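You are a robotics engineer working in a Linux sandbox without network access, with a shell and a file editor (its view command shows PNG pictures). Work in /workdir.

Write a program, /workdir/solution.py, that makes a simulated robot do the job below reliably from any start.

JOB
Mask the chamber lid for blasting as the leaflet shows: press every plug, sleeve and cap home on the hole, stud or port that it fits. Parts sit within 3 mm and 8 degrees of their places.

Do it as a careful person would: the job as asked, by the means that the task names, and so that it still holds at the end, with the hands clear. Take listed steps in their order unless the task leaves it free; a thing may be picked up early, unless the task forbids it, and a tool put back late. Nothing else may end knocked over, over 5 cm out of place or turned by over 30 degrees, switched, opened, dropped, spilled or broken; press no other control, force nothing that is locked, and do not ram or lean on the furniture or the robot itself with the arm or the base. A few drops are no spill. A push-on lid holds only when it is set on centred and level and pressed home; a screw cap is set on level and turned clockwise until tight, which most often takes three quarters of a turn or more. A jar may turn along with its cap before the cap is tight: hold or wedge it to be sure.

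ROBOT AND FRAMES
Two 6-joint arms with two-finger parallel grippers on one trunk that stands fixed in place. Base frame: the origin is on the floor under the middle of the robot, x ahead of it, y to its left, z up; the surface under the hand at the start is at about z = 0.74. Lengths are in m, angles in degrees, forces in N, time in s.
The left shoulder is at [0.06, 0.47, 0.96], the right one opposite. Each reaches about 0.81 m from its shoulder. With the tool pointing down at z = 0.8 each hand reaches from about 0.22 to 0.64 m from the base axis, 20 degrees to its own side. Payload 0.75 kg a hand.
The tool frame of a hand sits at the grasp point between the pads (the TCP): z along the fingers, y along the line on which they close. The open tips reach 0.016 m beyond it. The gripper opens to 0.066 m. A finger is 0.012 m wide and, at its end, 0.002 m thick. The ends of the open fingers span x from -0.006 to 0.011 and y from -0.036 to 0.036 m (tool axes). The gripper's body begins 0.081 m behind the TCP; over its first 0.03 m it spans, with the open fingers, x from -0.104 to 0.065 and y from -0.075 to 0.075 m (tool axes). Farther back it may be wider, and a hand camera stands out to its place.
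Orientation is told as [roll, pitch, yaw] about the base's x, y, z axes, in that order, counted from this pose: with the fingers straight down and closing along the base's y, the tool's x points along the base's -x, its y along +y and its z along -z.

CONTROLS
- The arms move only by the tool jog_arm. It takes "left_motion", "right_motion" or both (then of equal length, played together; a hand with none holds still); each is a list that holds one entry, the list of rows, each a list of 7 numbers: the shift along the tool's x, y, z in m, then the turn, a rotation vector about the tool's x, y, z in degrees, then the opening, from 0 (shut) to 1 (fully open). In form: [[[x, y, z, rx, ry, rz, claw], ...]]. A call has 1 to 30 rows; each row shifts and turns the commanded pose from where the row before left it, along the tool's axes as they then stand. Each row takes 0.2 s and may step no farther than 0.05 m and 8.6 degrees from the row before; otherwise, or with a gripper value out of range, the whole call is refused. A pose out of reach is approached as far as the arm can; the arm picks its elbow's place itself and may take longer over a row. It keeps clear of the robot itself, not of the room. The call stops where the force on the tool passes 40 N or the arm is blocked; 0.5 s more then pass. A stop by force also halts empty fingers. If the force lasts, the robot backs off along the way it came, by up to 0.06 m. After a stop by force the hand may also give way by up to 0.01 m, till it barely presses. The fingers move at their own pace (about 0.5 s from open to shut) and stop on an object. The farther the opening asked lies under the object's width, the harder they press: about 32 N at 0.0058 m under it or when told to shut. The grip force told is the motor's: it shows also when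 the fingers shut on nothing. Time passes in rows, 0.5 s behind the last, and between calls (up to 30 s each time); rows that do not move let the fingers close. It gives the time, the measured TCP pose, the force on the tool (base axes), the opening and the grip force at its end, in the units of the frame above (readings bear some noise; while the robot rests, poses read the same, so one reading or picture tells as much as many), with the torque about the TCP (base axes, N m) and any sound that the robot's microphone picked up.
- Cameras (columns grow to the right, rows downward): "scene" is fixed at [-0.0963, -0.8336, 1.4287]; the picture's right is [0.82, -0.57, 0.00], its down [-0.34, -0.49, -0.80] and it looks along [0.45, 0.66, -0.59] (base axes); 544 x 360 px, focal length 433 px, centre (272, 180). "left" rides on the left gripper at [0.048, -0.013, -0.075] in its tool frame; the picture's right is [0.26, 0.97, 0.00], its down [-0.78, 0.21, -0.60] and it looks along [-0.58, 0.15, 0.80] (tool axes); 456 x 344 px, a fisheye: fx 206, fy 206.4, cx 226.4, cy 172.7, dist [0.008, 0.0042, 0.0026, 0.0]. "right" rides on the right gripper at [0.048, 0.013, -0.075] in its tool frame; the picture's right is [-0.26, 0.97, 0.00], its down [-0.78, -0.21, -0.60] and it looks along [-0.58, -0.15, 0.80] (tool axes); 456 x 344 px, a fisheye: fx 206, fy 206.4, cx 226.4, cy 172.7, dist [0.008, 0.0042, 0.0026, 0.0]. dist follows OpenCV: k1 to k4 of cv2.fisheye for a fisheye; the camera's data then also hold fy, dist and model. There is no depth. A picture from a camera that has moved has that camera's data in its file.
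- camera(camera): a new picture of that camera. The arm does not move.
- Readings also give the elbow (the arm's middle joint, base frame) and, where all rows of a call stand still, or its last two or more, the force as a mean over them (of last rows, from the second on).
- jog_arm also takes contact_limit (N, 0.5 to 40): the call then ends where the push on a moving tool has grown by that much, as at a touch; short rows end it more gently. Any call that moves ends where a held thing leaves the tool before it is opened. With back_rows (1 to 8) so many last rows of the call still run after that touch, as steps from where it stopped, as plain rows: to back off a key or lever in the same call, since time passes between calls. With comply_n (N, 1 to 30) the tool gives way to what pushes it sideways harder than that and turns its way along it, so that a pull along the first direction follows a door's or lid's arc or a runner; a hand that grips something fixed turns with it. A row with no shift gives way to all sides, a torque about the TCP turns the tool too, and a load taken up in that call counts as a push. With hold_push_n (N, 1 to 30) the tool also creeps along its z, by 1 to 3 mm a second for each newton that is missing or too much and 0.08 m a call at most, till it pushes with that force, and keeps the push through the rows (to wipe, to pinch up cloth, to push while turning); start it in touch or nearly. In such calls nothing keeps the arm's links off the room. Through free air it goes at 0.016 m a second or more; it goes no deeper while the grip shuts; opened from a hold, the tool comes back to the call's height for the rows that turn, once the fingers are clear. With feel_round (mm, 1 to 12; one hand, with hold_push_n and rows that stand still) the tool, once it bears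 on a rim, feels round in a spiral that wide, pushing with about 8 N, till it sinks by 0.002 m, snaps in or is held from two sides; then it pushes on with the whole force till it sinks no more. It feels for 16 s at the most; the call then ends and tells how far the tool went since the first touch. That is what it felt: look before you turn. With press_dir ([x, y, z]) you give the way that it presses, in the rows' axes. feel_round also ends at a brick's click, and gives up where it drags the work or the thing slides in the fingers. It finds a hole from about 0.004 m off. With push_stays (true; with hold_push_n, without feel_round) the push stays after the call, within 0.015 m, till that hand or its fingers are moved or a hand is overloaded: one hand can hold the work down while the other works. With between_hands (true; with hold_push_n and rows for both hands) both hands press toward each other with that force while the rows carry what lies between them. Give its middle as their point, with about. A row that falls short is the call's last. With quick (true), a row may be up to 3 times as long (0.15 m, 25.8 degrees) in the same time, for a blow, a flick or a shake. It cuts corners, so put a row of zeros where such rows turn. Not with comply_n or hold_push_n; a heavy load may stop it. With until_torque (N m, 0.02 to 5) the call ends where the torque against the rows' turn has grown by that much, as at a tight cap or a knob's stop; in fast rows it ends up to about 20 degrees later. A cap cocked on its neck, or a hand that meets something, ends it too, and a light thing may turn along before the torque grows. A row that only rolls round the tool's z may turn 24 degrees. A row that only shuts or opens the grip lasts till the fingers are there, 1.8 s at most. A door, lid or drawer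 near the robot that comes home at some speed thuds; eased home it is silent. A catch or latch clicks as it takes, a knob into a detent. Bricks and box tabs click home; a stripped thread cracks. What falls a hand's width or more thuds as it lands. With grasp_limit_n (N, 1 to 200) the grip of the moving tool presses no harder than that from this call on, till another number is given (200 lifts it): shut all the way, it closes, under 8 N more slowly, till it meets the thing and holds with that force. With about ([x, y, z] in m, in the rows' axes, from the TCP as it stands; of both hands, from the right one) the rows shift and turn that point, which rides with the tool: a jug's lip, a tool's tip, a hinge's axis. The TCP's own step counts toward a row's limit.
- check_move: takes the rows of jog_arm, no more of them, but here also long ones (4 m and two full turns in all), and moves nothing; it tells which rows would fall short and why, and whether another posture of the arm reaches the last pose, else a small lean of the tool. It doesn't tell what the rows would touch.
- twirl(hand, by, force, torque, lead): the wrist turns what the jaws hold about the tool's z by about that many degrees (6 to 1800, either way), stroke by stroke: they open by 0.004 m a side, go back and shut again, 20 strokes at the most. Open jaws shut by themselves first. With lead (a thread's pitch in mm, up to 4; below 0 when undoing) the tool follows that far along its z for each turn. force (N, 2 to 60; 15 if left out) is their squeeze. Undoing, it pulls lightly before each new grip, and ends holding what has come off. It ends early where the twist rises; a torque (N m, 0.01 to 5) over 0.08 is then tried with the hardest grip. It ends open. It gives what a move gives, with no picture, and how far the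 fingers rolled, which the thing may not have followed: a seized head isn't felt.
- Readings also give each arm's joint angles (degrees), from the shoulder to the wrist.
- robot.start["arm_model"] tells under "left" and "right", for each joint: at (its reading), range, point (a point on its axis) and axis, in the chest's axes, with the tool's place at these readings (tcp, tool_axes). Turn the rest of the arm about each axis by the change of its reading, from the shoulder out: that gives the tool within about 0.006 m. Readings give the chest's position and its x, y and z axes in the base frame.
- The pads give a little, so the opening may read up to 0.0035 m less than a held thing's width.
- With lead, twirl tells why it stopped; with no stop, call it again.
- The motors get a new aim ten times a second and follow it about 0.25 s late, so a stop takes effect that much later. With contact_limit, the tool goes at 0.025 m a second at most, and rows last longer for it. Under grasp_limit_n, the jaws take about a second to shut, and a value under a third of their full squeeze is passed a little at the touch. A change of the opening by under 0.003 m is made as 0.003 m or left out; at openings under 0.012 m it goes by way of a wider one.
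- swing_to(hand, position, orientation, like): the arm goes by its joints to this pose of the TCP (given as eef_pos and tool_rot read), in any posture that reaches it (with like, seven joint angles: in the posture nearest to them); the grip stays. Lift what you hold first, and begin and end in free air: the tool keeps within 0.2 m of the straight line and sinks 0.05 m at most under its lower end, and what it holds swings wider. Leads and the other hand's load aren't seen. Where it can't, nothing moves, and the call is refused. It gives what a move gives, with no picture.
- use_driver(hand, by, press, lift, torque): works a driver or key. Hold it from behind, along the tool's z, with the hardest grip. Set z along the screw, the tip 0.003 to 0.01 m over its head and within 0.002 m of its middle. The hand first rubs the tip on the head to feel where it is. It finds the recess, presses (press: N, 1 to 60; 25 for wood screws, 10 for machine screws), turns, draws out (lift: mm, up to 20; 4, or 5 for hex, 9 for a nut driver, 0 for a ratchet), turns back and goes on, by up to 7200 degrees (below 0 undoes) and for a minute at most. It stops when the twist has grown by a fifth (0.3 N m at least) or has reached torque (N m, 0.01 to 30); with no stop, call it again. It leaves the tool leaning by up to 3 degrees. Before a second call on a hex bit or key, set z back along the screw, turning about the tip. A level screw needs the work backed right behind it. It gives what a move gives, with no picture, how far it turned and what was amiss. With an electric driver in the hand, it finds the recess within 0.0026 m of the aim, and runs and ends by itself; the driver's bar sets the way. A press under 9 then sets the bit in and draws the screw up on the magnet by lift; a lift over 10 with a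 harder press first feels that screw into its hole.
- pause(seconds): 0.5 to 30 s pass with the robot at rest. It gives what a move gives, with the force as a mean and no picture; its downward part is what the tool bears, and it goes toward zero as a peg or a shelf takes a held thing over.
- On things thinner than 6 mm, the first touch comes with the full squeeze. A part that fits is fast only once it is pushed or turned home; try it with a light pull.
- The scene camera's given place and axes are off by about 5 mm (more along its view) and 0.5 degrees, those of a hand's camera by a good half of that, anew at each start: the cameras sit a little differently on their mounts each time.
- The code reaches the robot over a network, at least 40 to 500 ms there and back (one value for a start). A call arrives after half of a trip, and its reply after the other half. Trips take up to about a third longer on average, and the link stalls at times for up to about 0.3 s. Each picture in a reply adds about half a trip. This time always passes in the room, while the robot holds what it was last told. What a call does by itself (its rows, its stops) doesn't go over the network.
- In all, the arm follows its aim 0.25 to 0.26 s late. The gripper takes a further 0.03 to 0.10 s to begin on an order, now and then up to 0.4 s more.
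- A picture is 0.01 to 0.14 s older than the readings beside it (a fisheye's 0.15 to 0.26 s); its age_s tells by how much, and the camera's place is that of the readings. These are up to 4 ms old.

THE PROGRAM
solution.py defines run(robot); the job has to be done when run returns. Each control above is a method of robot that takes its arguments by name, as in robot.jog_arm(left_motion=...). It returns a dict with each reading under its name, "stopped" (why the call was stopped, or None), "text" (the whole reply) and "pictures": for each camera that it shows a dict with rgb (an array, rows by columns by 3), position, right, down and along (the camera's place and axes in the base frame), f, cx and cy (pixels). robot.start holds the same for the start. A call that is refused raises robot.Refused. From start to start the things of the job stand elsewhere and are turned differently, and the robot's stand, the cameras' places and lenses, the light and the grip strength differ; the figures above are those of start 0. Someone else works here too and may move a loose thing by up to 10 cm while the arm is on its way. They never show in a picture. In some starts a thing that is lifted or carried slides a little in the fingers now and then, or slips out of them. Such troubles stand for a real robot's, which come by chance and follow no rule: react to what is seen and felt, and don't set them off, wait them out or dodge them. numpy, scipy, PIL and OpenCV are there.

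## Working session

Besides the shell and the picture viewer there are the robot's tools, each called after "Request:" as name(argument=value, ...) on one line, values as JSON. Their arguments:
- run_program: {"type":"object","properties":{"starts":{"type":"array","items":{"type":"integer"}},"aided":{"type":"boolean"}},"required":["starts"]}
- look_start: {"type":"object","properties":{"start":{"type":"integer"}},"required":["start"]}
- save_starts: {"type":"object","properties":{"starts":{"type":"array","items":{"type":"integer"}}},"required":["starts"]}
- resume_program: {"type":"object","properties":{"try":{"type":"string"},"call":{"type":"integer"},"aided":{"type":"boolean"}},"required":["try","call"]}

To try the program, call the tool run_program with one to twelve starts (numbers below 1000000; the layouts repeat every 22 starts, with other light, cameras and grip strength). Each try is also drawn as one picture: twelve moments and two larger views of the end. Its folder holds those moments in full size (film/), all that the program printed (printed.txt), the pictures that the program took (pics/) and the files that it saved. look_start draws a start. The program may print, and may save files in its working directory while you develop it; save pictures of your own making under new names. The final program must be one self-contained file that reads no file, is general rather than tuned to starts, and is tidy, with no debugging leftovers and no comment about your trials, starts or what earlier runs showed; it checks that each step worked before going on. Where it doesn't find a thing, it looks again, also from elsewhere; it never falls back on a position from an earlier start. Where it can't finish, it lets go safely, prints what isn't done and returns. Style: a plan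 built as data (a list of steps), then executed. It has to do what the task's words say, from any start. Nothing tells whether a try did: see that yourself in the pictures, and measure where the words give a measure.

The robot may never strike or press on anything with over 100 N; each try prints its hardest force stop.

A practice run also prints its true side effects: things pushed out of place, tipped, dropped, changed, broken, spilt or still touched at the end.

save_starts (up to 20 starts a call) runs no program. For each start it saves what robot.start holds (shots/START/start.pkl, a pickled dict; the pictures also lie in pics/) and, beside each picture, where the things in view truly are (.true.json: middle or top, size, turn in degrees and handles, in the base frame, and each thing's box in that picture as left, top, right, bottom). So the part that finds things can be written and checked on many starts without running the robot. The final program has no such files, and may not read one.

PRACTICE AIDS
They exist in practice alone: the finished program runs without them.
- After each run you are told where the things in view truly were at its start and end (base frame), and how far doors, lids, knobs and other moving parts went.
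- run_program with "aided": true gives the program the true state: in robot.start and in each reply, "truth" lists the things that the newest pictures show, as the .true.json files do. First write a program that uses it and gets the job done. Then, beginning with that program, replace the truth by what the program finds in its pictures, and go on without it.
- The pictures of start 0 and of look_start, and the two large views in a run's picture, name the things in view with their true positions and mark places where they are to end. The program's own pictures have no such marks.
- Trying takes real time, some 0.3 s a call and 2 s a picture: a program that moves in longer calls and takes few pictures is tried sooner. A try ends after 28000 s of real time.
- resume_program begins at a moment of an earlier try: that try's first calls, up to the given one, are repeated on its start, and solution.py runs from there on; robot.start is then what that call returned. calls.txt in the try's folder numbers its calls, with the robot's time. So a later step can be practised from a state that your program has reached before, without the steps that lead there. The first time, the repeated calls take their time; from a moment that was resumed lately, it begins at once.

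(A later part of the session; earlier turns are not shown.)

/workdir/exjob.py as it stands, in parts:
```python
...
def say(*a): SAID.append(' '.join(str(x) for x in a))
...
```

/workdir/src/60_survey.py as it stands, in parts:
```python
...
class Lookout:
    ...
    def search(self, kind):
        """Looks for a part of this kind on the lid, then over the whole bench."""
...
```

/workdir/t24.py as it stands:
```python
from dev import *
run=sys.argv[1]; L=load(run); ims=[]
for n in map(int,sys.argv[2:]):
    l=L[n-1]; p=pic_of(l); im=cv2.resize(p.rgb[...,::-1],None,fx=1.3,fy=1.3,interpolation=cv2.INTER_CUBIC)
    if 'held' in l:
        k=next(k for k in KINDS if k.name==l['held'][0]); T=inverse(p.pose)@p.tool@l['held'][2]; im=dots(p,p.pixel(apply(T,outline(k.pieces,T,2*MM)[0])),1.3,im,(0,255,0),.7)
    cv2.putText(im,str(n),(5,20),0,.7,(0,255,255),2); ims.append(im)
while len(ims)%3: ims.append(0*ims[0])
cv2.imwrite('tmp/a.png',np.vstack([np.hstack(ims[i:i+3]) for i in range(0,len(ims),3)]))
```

View /workdir/tmp/a.png

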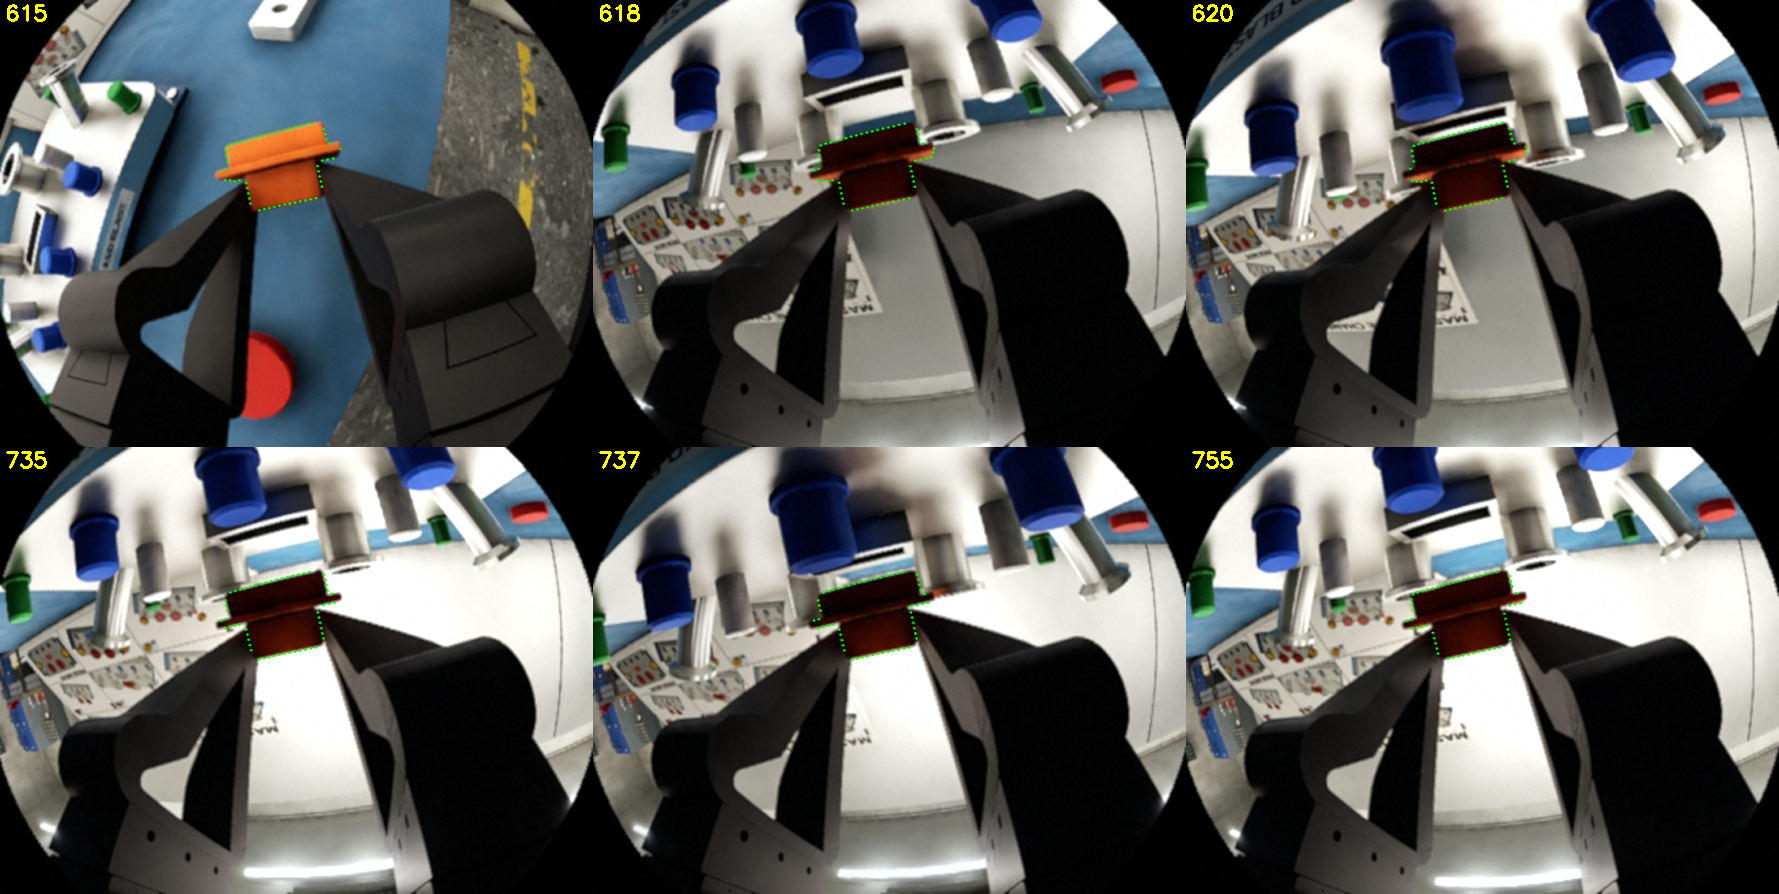

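```bash
cd /workdir && awk '/== slot/,/== left upright/' runs/027_start134/say.txt | grep -v bear | sed -n '12,34p' | cut -c1-140; cat > t35.py <<'E'
import re,sys,collections
rows=[]
for f in sys.argv[1:]:
    seat=None; cur=None
    for l in open(f+'/say.txt'):
        if l.startswith('=='): seat=' '.join(l.split()[1:-3]); kind='green' if 'corner' in seat else 'blue' if 'front hole' in seat else 'sleeve' if 'stud' in seat else 'slot' if seat=='slot' else 'red' if 'upright' in seat else 'yellow'
        if l.startswith(' route'): hole='>hole' in l.split(',')[2] if l.count(',')>1 else False; hole=bool(re.search(r"\['[^']*>hole",l))
        if l.startswith('  lined'): cur=dict(run=f[5:],n=int(l.split()[1]),kind=kind+('H' if hole else ''),lean=int(re.search(r'lean (\d+)',l).group(1)),lid='lid [0.0, 0.0, 0.0]' not in l.replace('-0.0','0.0'),z=[],snap=None); rows.append(cur)
        if l.startswith('    bear') and cur and 'in' not in cur: cur['z'].append(float(re.search(r'(-?[\d.]+)\] tilt',l).group(1)) if 'tilt' in l else 99)
        if l.startswith('  enter'): cur['in']='True' in l; cur['ze']=float(re.search(r'(-?[\d.]+)\] tilt',l).group(1))
        if l.startswith('  press') and 'top' not in l: cur['snap']='NO SNAP' not in l
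for k in sorted({r['kind'] for r in rows}):
    R=[r for r in rows if r['kind']==k and 'in' in r]; print('##',k)
    for lo,hi in((0,20),(20,40),(40,53),(53,90)):
        S=[r for r in R if lo<=r['lean']<hi]
        if S: print('  lean %d-%d n %d direct %d in %d snap-in-grip %d lidfit %d'%(lo,hi,len(S),sum(r['in'] and not r['z'] for r in S),sum(r['in'] for r in S),sum(bool(r['snap']) for r in S),sum(r['lid'] for r in S)))
    for r in R:
        if r['z'] and (len(r['z'])>2 or not r['in']): print('     ',r['run'],r['n'],'lean',r['lean'],r['z'],r['in'])
E
python t35.py runs/026_start11{0,3} runs/027_*; python t24.py runs/027_start134 586 588 591 593 609 614
```

```text
   now [0, 0, 0, 1, 2, 2]
 route 574 [-1.8, -220.2] 5.7 ['r b60 l45 w49>seat'] 0s
  refit 577 1.0 [-1.1, 0.3, 0.5] -1
  refit 579 0.93 [0.6, -0.4, 0.5] 0
  took 584 36.5
  held 585 0.46 tip [2.0, 0.8, -2.8] turn [-1.4, 0.8, -2.4]
  held 587 0.51 tip [2.0, 1.1, -2.4] turn [-1.6, 1.8, -2.8]
  held 589 0.66 tip [1.9, 1.1, -2.4] turn [-1.6, 1.5, -2.8]
  held 591 0.80 tip [0.3, 0.1, -0.5] turn [-0.3, -0.4, -0.5]
  held 593 0.80 tip [0.2, 0.4, -0.4] turn [-0.7, -0.5, -1.1]
  lined 598 [0.2, -0.4, 13.1] tilt 0 F [4, 3, 8] lean 58 lid [-0.3, -0.4, -0.0]
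  enter 605 False [0.5, 4.1, 15.8] tilt 1 F [-2, -4, -4]
  held 608 0.85 tip [-1.2, -0.3, -0.3] turn [0.7, 1.1, 1.0]
  held 610 0.96 tip [0.1, -0.5, 0.5] turn [0.9, 0.9, 1.3]
  held 612 0.95 tip [0.1, -0.3, 0.3] turn [0.6, 0.5, 0.9]
  lined 619 [0.8, -1.7, 12.6] tilt 1 F [1, -2, 3] lean 57 lid [-0.1, -0.1, -0.1]
  enter 626 False [1.2, 4.1, 16.3] tilt 2 F [-3, -4, -3]
  held 629 0.82 tip [0.0, -0.1, 0.1] turn [0.2, 0.0, 0.4]
  held 631 0.93 tip [0.1, -0.4, 0.5] turn [0.8, 0.9, 1.2]
  held 633 0.78 tip [-2.4, -0.3, -12.4] turn [-0.4, -31.1, 0.9]
   STOPPED 634 line_up stopped in row 6 (right hand): the force on the tool passed its limit at 48 N (the readings are from after the stop);
  !! TROUBLE 635 line_up the hand did not get down to the slot
  recover 635
## blue
  lean 40-53 n 15 direct 0 in 14 snap-in-grip 4 lidfit 15
  lean 53-90 n 16 direct 1 in 16 snap-in-grip 7 lidfit 16
      026_start110 589 lean 59 [8.6, 8.2, 6.9] True
      026_start110 634 lean 55 [11.9, 10.1, 7.0] True
      026_start110 696 lean 48 [8.6, 7.9, 6.6] True
      027_start134 330 lean 48 [13.0, 10.3, 6.7] True
      027_start136 386 lean 52 [9.6, 9.3, 9.3, 9.2, 9.1] False
      027_start136 408 lean 52 [8.6, 7.8, 7.5] True
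      027_start143 403 lean 58 [9.4, 8.3, 6.7] True
      027_start143 453 lean 50 [12.1, 11.6, 9.8, 8.3, 6.9] True
## green
  lean 0-20 n 5 direct 0 in 5 snap-in-grip 2 lidfit 5
  lean 20-40 n 3 direct 1 in 3 snap-in-grip 2 lidfit 3
  lean 40-53 n 1 direct 1 in 1 snap-in-grip 1 lidfit 1
  lean 53-90 n 31 direct 0 in 31 snap-in-grip 8 lidfit 31
      026_start110 488 lean 60 [11.8, 9.1, 6.7] True
      026_start113 127 lean 58 [11.0, 8.7, 6.4] True
      027_start133 202 lean 59 [11.3, 9.1, 6.1] True
      027_start133 249 lean 60 [11.3, 8.3, 5.7] True
      027_start134 74 lean 60 [11.3, 8.3, 5.4] True
      027_start136 81 lean 58 [11.3, 8.9, 6.4] True
      027_start136 226 lean 59 [8.8, 8.0, 6.9] True
      027_start142 171 lean 53 [11.8, 9.3, 6.9] True
      027_start143 294 lean 60 [11.5, 8.0, 5.5] True
      027_start146 186 lean 58 [8.6, 7.8, 6.1] True
      027_start150 184 lean 15 [9.9, 9.0, 7.7] True
## greenH
  lean 40-53 n 1 direct 0 in 1 snap-in-grip 0 lidfit 1
  lean 53-90 n 7 direct 6 in 7 snap-in-grip 0 lidfit 7
## red
  lean 0-20 n 7 direct 4 in 7 snap-in-grip 6 lidfit 7
  lean 20-40 n 10 direct 3 in 10 snap-in-grip 7 lidfit 10
  lean 40-53 n 2 direct 0 in 2 snap-in-grip 1 lidfit 0
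      027_start134 860 lean 21 [7.1, 6.2, 1.2] True
      027_start142 881 lean 25 [6.9, 10.5, 3.2] True
      027_start142 1091 lean 43 [6.8, 6.7, 6.0, 2.5] True
      027_start150 903 lean 24 [8.5, 12.0, 6.3, 1.4] True
## sleeve
  lean 40-53 n 5 direct 1 in 4 snap-in-grip 3 lidfit 5
  lean 53-90 n 17 direct 7 in 14 snap-in-grip 6 lidfit 13
      026_start113 410 lean 52 [21.5, 21.6, 21.6, 21.7, 13.8] True
      027_start134 520 lean 56 [21.4, 21.1, 21.0, 21.0, 21.3] False
      027_start142 493 lean 47 [21.6, 21.6, 21.7, 21.4, 21.4] False
      027_start142 512 lean 47 [21.7, 20.8, 12.4] True
      027_start143 523 lean 54 [21.9, 22.0, 22.0, 22.0, 22.0] False
      027_start151 519 lean 63 [21.1, 20.9, 20.7, 20.7, 20.4] False
## slot
  lean 0-20 n 2 direct 0 in 1 snap-in-grip 0 lidfit 1
  lean 20-40 n 2 direct 0 in 2 snap-in-grip 1 lidfit 2
  lean 40-53 n 2 direct 0 in 1 snap-in-grip 0 lidfit 2
  lean 53-90 n 22 direct 0 in 5 snap-in-grip 1 lidfit 9
      026_start113 569 lean 24 [7.0, 6.8, 5.9, 5.1] True
      027_start133 533 lean 59 [7.1, 7.0, 6.3, 5.4] True
      027_start134 598 lean 58 [12.9, 12.7, 11.7, 11.4, 10.8] False
      027_start134 619 lean 57 [12.6, 10.6, 9.9, 9.5, 9.5] False
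      027_start134 697 lean 59 [8.1, 7.5, 7.3, 7.1, 7.2] False
      027_start134 715 lean 60 [9.4, 8.6, 8.5, 8.3, 8.3] False
      027_start134 732 lean 62 [7.8, 7.8, 7.8, 7.5, 7.5] False
      027_start134 809 lean 16 [6.9, 6.9, 6.6, 6.0, 5.9] False
      027_start134 825 lean 19 [7.0, 7.0, 6.6, 5.0] True
      027_start136 566 lean 61 [9.6, 9.6, 9.2, 7.7, 7.3] True
      027_start142 625 lean 58 [9.2, 7.9, 6.5, 6.3, 6.2] False
      027_start142 645 lean 58 [7.2, 7.1, 7.0, 6.9, 6.9] False
      027_start142 666 lean 57 [7.4, 6.8, 6.9, 6.7, 6.7] False
      027_start142 741 lean 65 [7.2, 6.8, 6.7, 6.5, 6.4] False
      027_start142 761 lean 63 [7.6, 7.1, 7.0, 6.9, 6.8] False
      027_start142 780 lean 62 [8.1, 7.5, 7.5, 7.3, 7.3] False
      027_start142 837 lean 60 [7.7, 7.0, 6.1, 5.3] True
      027_start143 687 lean 59 [7.6, 7.3, 6.8, 6.1, 5.6] True
      027_start146 479 lean 60 [6.9, 6.8, 6.7, 5.3] True
      027_start150 581 lean 64 [7.0, 6.9, 6.9, 6.8, 6.8] False
      027_start150 596 lean 64 [9.9, 8.0, 7.2, 7.0, 7.0] False
      027_start150 617 lean 63 [7.4, 7.1, 6.9, 6.8, 6.8] False
      027_start150 718 lean 60 [9.3, 7.7, 7.1, 6.9, 6.8] False
      027_start150 740 lean 55 [9.5, 9.3, 7.6, 7.3, 7.5] False
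      027_start150 762 lean 56 [9.7, 8.7, 7.8, 7.7, 7.8] False
      027_start150 851 lean 27 [9.7, 10.7, 7.8, 5.7] True
      027_start151 604 lean 40 [7.2, 7.2, 6.9, 6.8, 6.8] False
      027_start151 622 lean 44 [6.8, 6.6, 6.4, 5.0] True
## yellow
  lean 0-20 n 7 direct 1 in 7 snap-in-grip 5 lidfit 7
  lean 20-40 n 7 direct 3 in 7 snap-in-grip 4 lidfit 7
      027_start136 689 lean 15 [7.2, 4.8, 1.8] TrueTraceback (most recent call last):
  File "/workdir/t24.py", line 4, in <module>
    l=L[n-1]; p=pic_of(l); im=cv2.resize(p.rgb[...,::-1],None,fx=1.3,fy=1.3,interpolation=cv2.INTER_CUBIC)
                ~~~~~~^^^
  File "/workdir/dev.py", line 18, in pic_of
    p=Picture(l['pic']); cal=Calibration(np.eye(4)); cal.x=l['x'] if x is None else x
              ~^^^^^^^
KeyError: 'pic'
```

```bash
cd /workdir && wc -l src/*.py exjob.py
```

```text
   144 src/10_geometry.py
   170 src/20_picture.py
   204 src/25_parts.py
   168 src/30_lid.py
   137 src/38_space.py
   255 src/40_arm.py
   234 src/45_world.py
   233 src/50_planner.py
   177 src/60_survey.py
   306 src/70_hands.py
   161 src/80_job.py
    87 exjob.py
  2276 total
```

```bash
cd /workdir && cat src/70_hands.py
```

```text
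# ---------------------------------------------------------------- handling the parts

PADS = frame(None, [PAD_MIDDLE, 0, 11 * MM])
EMPTY = 3 * MM
INSIDE = 3.2 * MM
# Pushes: a force, and the radius of the circles that the hand makes meanwhile.
FEELING = ((6, 0), (5, 1.5 * MM), (6, 2.5 * MM), (11, 1.2 * MM), (6, 3.5 * MM))
PUSHES_IN_GRIP = ((9, 0), (13, 0), (16, 0), (14, 1 * MM))
PUSHES_ON_TOP = ((10, 0), (16, 0), (21, 0), (25, 0), (28, 0), (22, 1 * MM), (30, 0), (33, 0))


@dataclass
class Load:
    """A part in the hand. `held` is its frame in the tool's, `stance` the tool's rotation when it took it."""
    part: Part
    held: np.ndarray
    stance: np.ndarray

    @property
    def skin(self):
        (x, y, z), (dx, dy, dz) = self.part.kind.middle, self.part.kind.half
        return apply(self.held, skin(np.array([[z + s * dz, x - dx, x + dx, y - dy, y + dy] for s in (1, -1)])))


def releases(arm):
    """The openings at which an arm leaves its load, on the bench and at a seat."""
    return openings_for(arm.load.part.kind, inverse(arm.load.held), arm.opening + 1.2 * MM)


def height_over(home, arm):
    """How far the load is above this frame, going by the arm's joints."""
    return (inverse(home) @ arm.pose @ arm.load.held)[2, 3]


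def fit_held(picture, kind, tool, held):
    """Fits a part between the pads, near `held` or else wherever it may have slid; gives its frame in the tool's."""
    pads, guess = tool @ PADS, tool @ held
    fits = [fit_part([picture], kind, guess, spread_about(guess, pads, (2, 6, 2), (1.5, 0.4, 1.5)))]
    if fits[0][1] < 0.75:
        poses = pads @ spun(EY, np.arange(-60, 61, 10) * DEG) @ inverse(pads) @ guess
        for (_, centre), pose in sorted(zip(cover(picture, kind, poses, 10 * MM), poses), key=lambda item: -item[0][0])[:3]:
            middle = apply(pose, kind.middle)
            slid = picture.pose[:3, 3] + picture.ray(centre) * picture.range_to(middle) - middle
            pose = shifted(pose, slid - (slid @ tool[:3, 1]) * tool[:3, 1])
            pose, share = fit_part([picture], kind, pose, spread_about(pose, pads, (4, 8, 4), (4, 0.6, 4)))
            fits.append((pose, share - 0.05))
    pose, share = max(fits, key=lambda fit: fit[1])
    return inverse(tool) @ pose, share


class Hands(Lookout):
    """Picks parts up, puts them down and presses them home. `setbacks` counts the troubles in the present step."""

    setbacks = 0

    def travel(self, arm, tool, without=None):
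        if not arm.go(arm.joints(tool), self.world.space(without), still=1):
            raise Trouble("the hand did not get there")

    def rise(self, arm, up=EZ):
        arm.slide(hover_over(arm.pose, up), still=1)

    def approach(self, arm, part, tool, opening, pictures):
        """Brings the hand, by sight, to this frame that is given for the part as it was last seen."""
        world = self.world
        arm.claw = opening / FULL_OPENING
        self.travel(arm, hover_over(tool, EZ))
        for height in (10 * MM, 0):
            picture = arm.look()
            if height:
                world.read_lid(arm, picture)
                distance, part.distance = part.distance, 0.0
                world.read_parts(picture)
                part.distance = distance
            if self.in_sight(part, picture):
                pictures = [*pictures, picture]
                change = self.refit(part, pictures)
                if np.linalg.norm(change[:3, :3] - np.eye(3)) > 0.35 or np.linalg.norm((change @ tool - tool)[:3, 3]) > 14 * MM:
                    raise Trouble(f"a {part.kind.name} has moved")
                tool = change @ tool
            q = joints_for(arm.side, tool)
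            if not np.isfinite(q).all() or world.space(part).arm_gap(arm.side, q[None], opening, SNUG)[0] < -4.5 * MM:
                raise Trouble(f"there is no room at a {part.kind.name}")
            through = arm.slide(shifted(tool, height * EZ), still=1)
            if not through or (arm.force[2] > 12 and (arm.pose - tool)[2, 3] > height + 4 * MM):
                raise Trouble(f"the hand did not get down to a {part.kind.name}")
        return tool

    def take(self, part, side, tool, opening, pictures=()):
        """Picks a part up. `tool` is the tool's frame for that as the part was last seen."""
        world, arm = self.world, self.use(side)
        arm.settle(self.approach(arm, part, tool, opening, pictures), PADS[:3, 3], np.eye(3) / MM)
        closed, up = arm.pose, part.pose[:3, 2] if part.hole else EZ
        arm.set_jaws(0)
        if arm.opening < EMPTY:
            arm.set_jaws(opening)
            part.distance, part.hole = np.inf, None
            raise Trouble(f"the jaws missed a {part.kind.name}")
        if part.hole and part.hole.kind is part.kind:
            self.draw_out(arm, up)
        arm.load = Load(part, inverse(closed) @ part.pose, closed[:3, :3])
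        world.parts, part.hole = [other for other in world.parts if other is not part], None
        arm.slide(hover_over(closed, up), still=1)
        self.check_hold(arm)
        return arm

    def rake(self, part, side, tools):
        """Rakes a part along the bench with one fingertip, and looks where it has got to."""
        arm, before = self.use(side), part.middle
        arm.claw = 1.0
        self.travel(arm, hover_over(tools[0], EZ))
        self.world.read_lid(arm, arm.look())
        part.distance = np.inf
        arm.slide(shifted(tools[0], 6 * MM * EZ))
        if arm.slide(tools[0], False, 1):
            arm.drag(tools, 2.5)
        self.rise(arm)
        self.review(before + (tools[-1] - tools[0])[:3, 3] / 2)
        if any(np.linalg.norm(other.middle - before) < 5 * MM for other in self.world.loose(part.kind)):
            raise Trouble(f"a {part.kind.name} did not budge")

    def draw_out(self, arm, up):
        """Eases a part that is stuck short of home out of its seat."""
        start, opening = arm.pose, arm.opening
        for force in (6, 11, 16, 19):
            arm.bear(PADS[:3, 3], -force * up, 1 * MM)
            if (arm.pose - start)[:3, 3] @ up > 8 * MM and arm.opening > EMPTY:
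                return
        arm.relax()
        arm.set_jaws(opening + JAW_SLACK)
        raise Trouble("a part is stuck in its seat")

    def check_hold(self, arm):
        if arm.opening < EMPTY:
            raise Trouble(f"a {arm.load.part.kind.name} slipped out")

    def measure_load(self, arm):
        """Finds how the part sits between the pads, if need be over free mat, where it shows best."""
        load = arm.load
        for attempt in range(3):
            self.check_hold(arm)
            picture = arm.look()
            held, share = fit_held(picture, load.part.kind, arm.pose, load.held)
            behind = picture.on_level(picture.project(apply(arm.pose @ held, load.part.kind.middle)), BENCH_Z)
            if share > 0.75 - 0.07 * attempt and (attempt or Space(self.world.things()).distance(behind) > 0.025):
                load.held = held
                return
            self.travel(arm, shifted(self.over_free_spot(arm, 3 * attempt), 0.05 * EZ))
        raise Trouble(f"a {load.part.kind.name} does not show well in the hand")

    def over_free_spot(self, arm, whim=0.0, tilts=(0,)):
        """A frame of the tool in which its load touches free mat, turned as it was taken but for a tilt."""
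        load, tools = arm.load, []
        points = np.vstack([apply(load.held, load.part.kind.points), *finger_skins(releases(arm)[0])])
        for tilt in tilts:
            stance = frame(load.stance) @ spun(EY, tilt * DEG)
            foot = np.r_[apply(stance @ load.held, load.part.kind.middle)[:2], apply(stance, points)[:, 2].min()]
            turned_round = spun(EZ, np.arange(0, 360, 10) * DEG) @ shifted(stance, -foot)
            tools += [shifted(turned_round, place) for place in self.world.free_spots()]
        tools = np.vstack(tools)
        q = arm.joints(tools)
        good = np.flatnonzero((abs(arm.joints(shifted(tools, 0.05 * EZ)) - q).max(1) < 45 * DEG) & (tools[:, 2, 2] < -0.3))
        if not len(good):
            raise Trouble("no free spot is within reach")
        q = q[good]
        gap = Space(self.world.things()).arm_gap(arm.side, q + arm.offsets, releases(arm)[0], ROOMY)
        costs = strain(q) + 6 * (1 - gap / ROOMY) ** 2 + 0.3 * np.linalg.norm(q - arm.q, axis=1)
        return tools[good[np.argmin(costs + (whim + self.setbacks / 2) * self.chance.random(len(q)))]]

    def put_down(self, arm, tool, sure=True):
        """Sets the load on the bench with the tool in this frame."""
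        part = arm.load.part
        self.travel(arm, hover_over(tool, EZ))
        arm.slide(shifted(tool, 5 * MM * EZ))
        arm.slide(shifted(tool, (-0.5 if sure else 1.5) * MM * EZ), False, 1)
        self.check_hold(arm)
        part.pose, part.distance = arm.pose @ arm.load.held, 0.3 if sure else np.inf
        part.pose[2, 3] -= apply(part.pose, part.kind.points)[:, 2].min() - BENCH_Z
        self.let_go(arm, releases(arm)[0], EZ)
        self.world.parts.append(part)

    def put_aside(self, arm):
        """Lays the load on free mat, aslant if it stood on end so that it topples, and looks how it has come to lie."""
        part = arm.load.part
        on_end = abs((arm.load.stance @ arm.load.held[:3, 2])[2]) > 0.8 and part.kind.rests[0] != (0, 0)
        self.put_down(arm, self.over_free_spot(arm, tilts=(-70, -55, 55, 70) if on_end else (0,)), sure=False)
        part.hollow = 0.0
        self.review(part.middle)

    def let_go(self, arm, opening, up):
        arm.relax()
        arm.set_jaws(opening)
        arm.load = None
        self.rise(arm, up)

    def placing(self, arm, station):
        """The part's frame in which the hand, holding it as it does, brings it best to this station."""
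        grip = Grips(inverse(arm.load.held)[None], releases(arm)[None], np.zeros(1))
        costs, frames = station.holds(arm, self.world.space(), grip, lenient=True)
        if not np.isfinite(costs[0]):
            raise Trouble(f"the {station.kind.name} sits awkwardly in the hand")
        return frames[0]

    def line_up(self, arm, station):
        """Brings the load to just above a seat's mouth, by sight; gives the part's frame when it will be home."""
        world, load, kind = self.world, arm.load, station.kind
        home = self.placing(arm, station)
        on_lid = inverse(world.lid) @ home
        self.travel(arm, hover_over(home @ inverse(load.held), station.up))
        for height in (8 * MM, 2 * MM):
            self.check_hold(arm)
            picture = arm.look()
            if kind is not SLEEVE:
                held, share = fit_held(picture, kind, arm.pose, load.held)
                tips = np.array([apply(arm.pose @ T, kind.tip) for T in (held, load.held)])
                if share > 0.6 and (np.linalg.norm(tips[0] - tips[1]) > 5 * MM or np.ptp(picture.project(tips), axis=0).max() > 3):
                    load.held = held
            picture.hide([apply(arm.pose @ load.held, piece) for piece in kind.pieces])
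            lid = world.read_lid(arm, picture)
            home = (world.lid if lid is None else lid) @ on_lid
            tool = shifted(home @ inverse(load.held), (kind.entry + height) * station.up)
            if not arm.slide(tool, still=1):
                raise Trouble(f"the hand did not get down to the {station.seat.name}")
        arm.settle(tool, apply(load.held, kind.tip), (np.eye(3) - 0.7 * np.outer(station.up, station.up)) / (0.5 * MM))
        return home

    def enter(self, arm, home):
        """Lowers the load into or onto its seat, feeling round if need be; tells whether it found its way in."""
        load, up, snaps = arm.load, home[:3, 2], arm.snaps
        kind, tool = load.part.kind, home @ inverse(load.held)

        def inside():
            return arm.snaps > snaps or height_over(home, arm) < kind.entry - INSIDE

        arm.slide(shifted(tool, (kind.entry - 5 * MM) * up), False, 1)
        for force, radius in FEELING:
            if not inside():
                arm.bear(apply(load.held, kind.tip), force * up, radius, apply(home, kind.tip))
        if not inside():
            height = height_over(home, arm)
            arm.slide(shifted(arm.pose, 7 * MM * up), False, 1)
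            return height_over(home, arm) < height + 2.5 * MM
        if arm.snaps == snaps and height_over(home, arm) > 3 * MM:
            arm.slide(tool, False, 1)
        return True

    def press(self, arm, point, home, pushes, snaps):
        """Pushes ever harder till a snap is heard beyond this count of them, or the point has passed its home."""
        for force, radius in pushes:
            passed = apply(inverse(home) @ arm.pose, point)[2] < -(2 + 0.08 * force) * MM
            if arm.snaps > snaps or passed or not arm.bear(point, force * home[:3, 2], radius):
                break
        return arm.snaps > snaps

    def insert(self, arm, station):
        """Stands the load in a seat and, if that is its own, presses it as hard as the grip allows."""
        load, seat, kind = arm.load, station.seat, station.kind
        for _ in range(3):
            home = self.line_up(arm, station)
            snaps = arm.snaps
            if self.enter(arm, home):
                break
            self.rise(arm, station.up)
            self.travel(arm, shifted(self.over_free_spot(arm), 0.05 * EZ))
            self.measure_load(arm)
        else:
            raise Trouble(f"the {kind.name} does not go in at the {seat.name}")
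        self.check_hold(arm)
        if seat.kind is kind:
            hold = kind.hold * EZ
            seat.filled = self.press(arm, apply(load.held, hold), home @ frame(None, hold), PUSHES_IN_GRIP, snaps)
        if not seat.filled:
            load.part.pose, load.part.hole = home, seat
            self.world.parts.append(load.part)
        self.let_go(arm, releases(arm)[1], station.up)

    def thumb(self, part):
        """Presses a part that stands in its own seat home from above, with the shut fingertips."""
        world, seat, kind = self.world, part.hole, part.kind
        station, grips, options = Station(kind, world.lid @ seat.home, seat), thumbs_for(kind), []
        for side, arm in self.arms.items():
            costs, frames = station.holds(arm, world.space(part), grips, lenient=True)
            costs += grips.costs + part.failures * self.chance.random(len(costs)) + 0.8 * arm.parked
            options += zip(costs, itertools.repeat(side), grips.frames, frames)
        cost, side, grip, home = min(options, key=lambda option: option[0])
        if np.isinf(cost):
            raise Trouble(f"the {seat.name} can't be pressed on")
        arm, on_lid, point = self.use(side), inverse(world.lid) @ home, apply(inverse(grip), kind.top)
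        arm.claw = 0.0
        self.travel(arm, hover_over(home @ grip, station.up))
        picture = arm.look()
        picture.hide([apply(part.pose, piece) for piece in kind.proud.pieces])
        lid = world.read_lid(arm, picture)
        home = (world.lid if lid is None else lid) @ on_lid
        above = shifted(home @ grip, 9 * MM * station.up)
        arm.slide(above, still=1)
        arm.settle(above, point, (np.eye(3) - 0.7 * np.outer(station.up, station.up)) / (0.8 * MM))
        snaps = arm.snaps
        arm.slide(home @ grip, False, 1)
        seat.filled = self.press(arm, point, home @ frame(None, kind.top), PUSHES_ON_TOP, snaps)
        if seat.filled:
            world.parts.remove(part)
        arm.relax()
        self.rise(arm, station.up)
```

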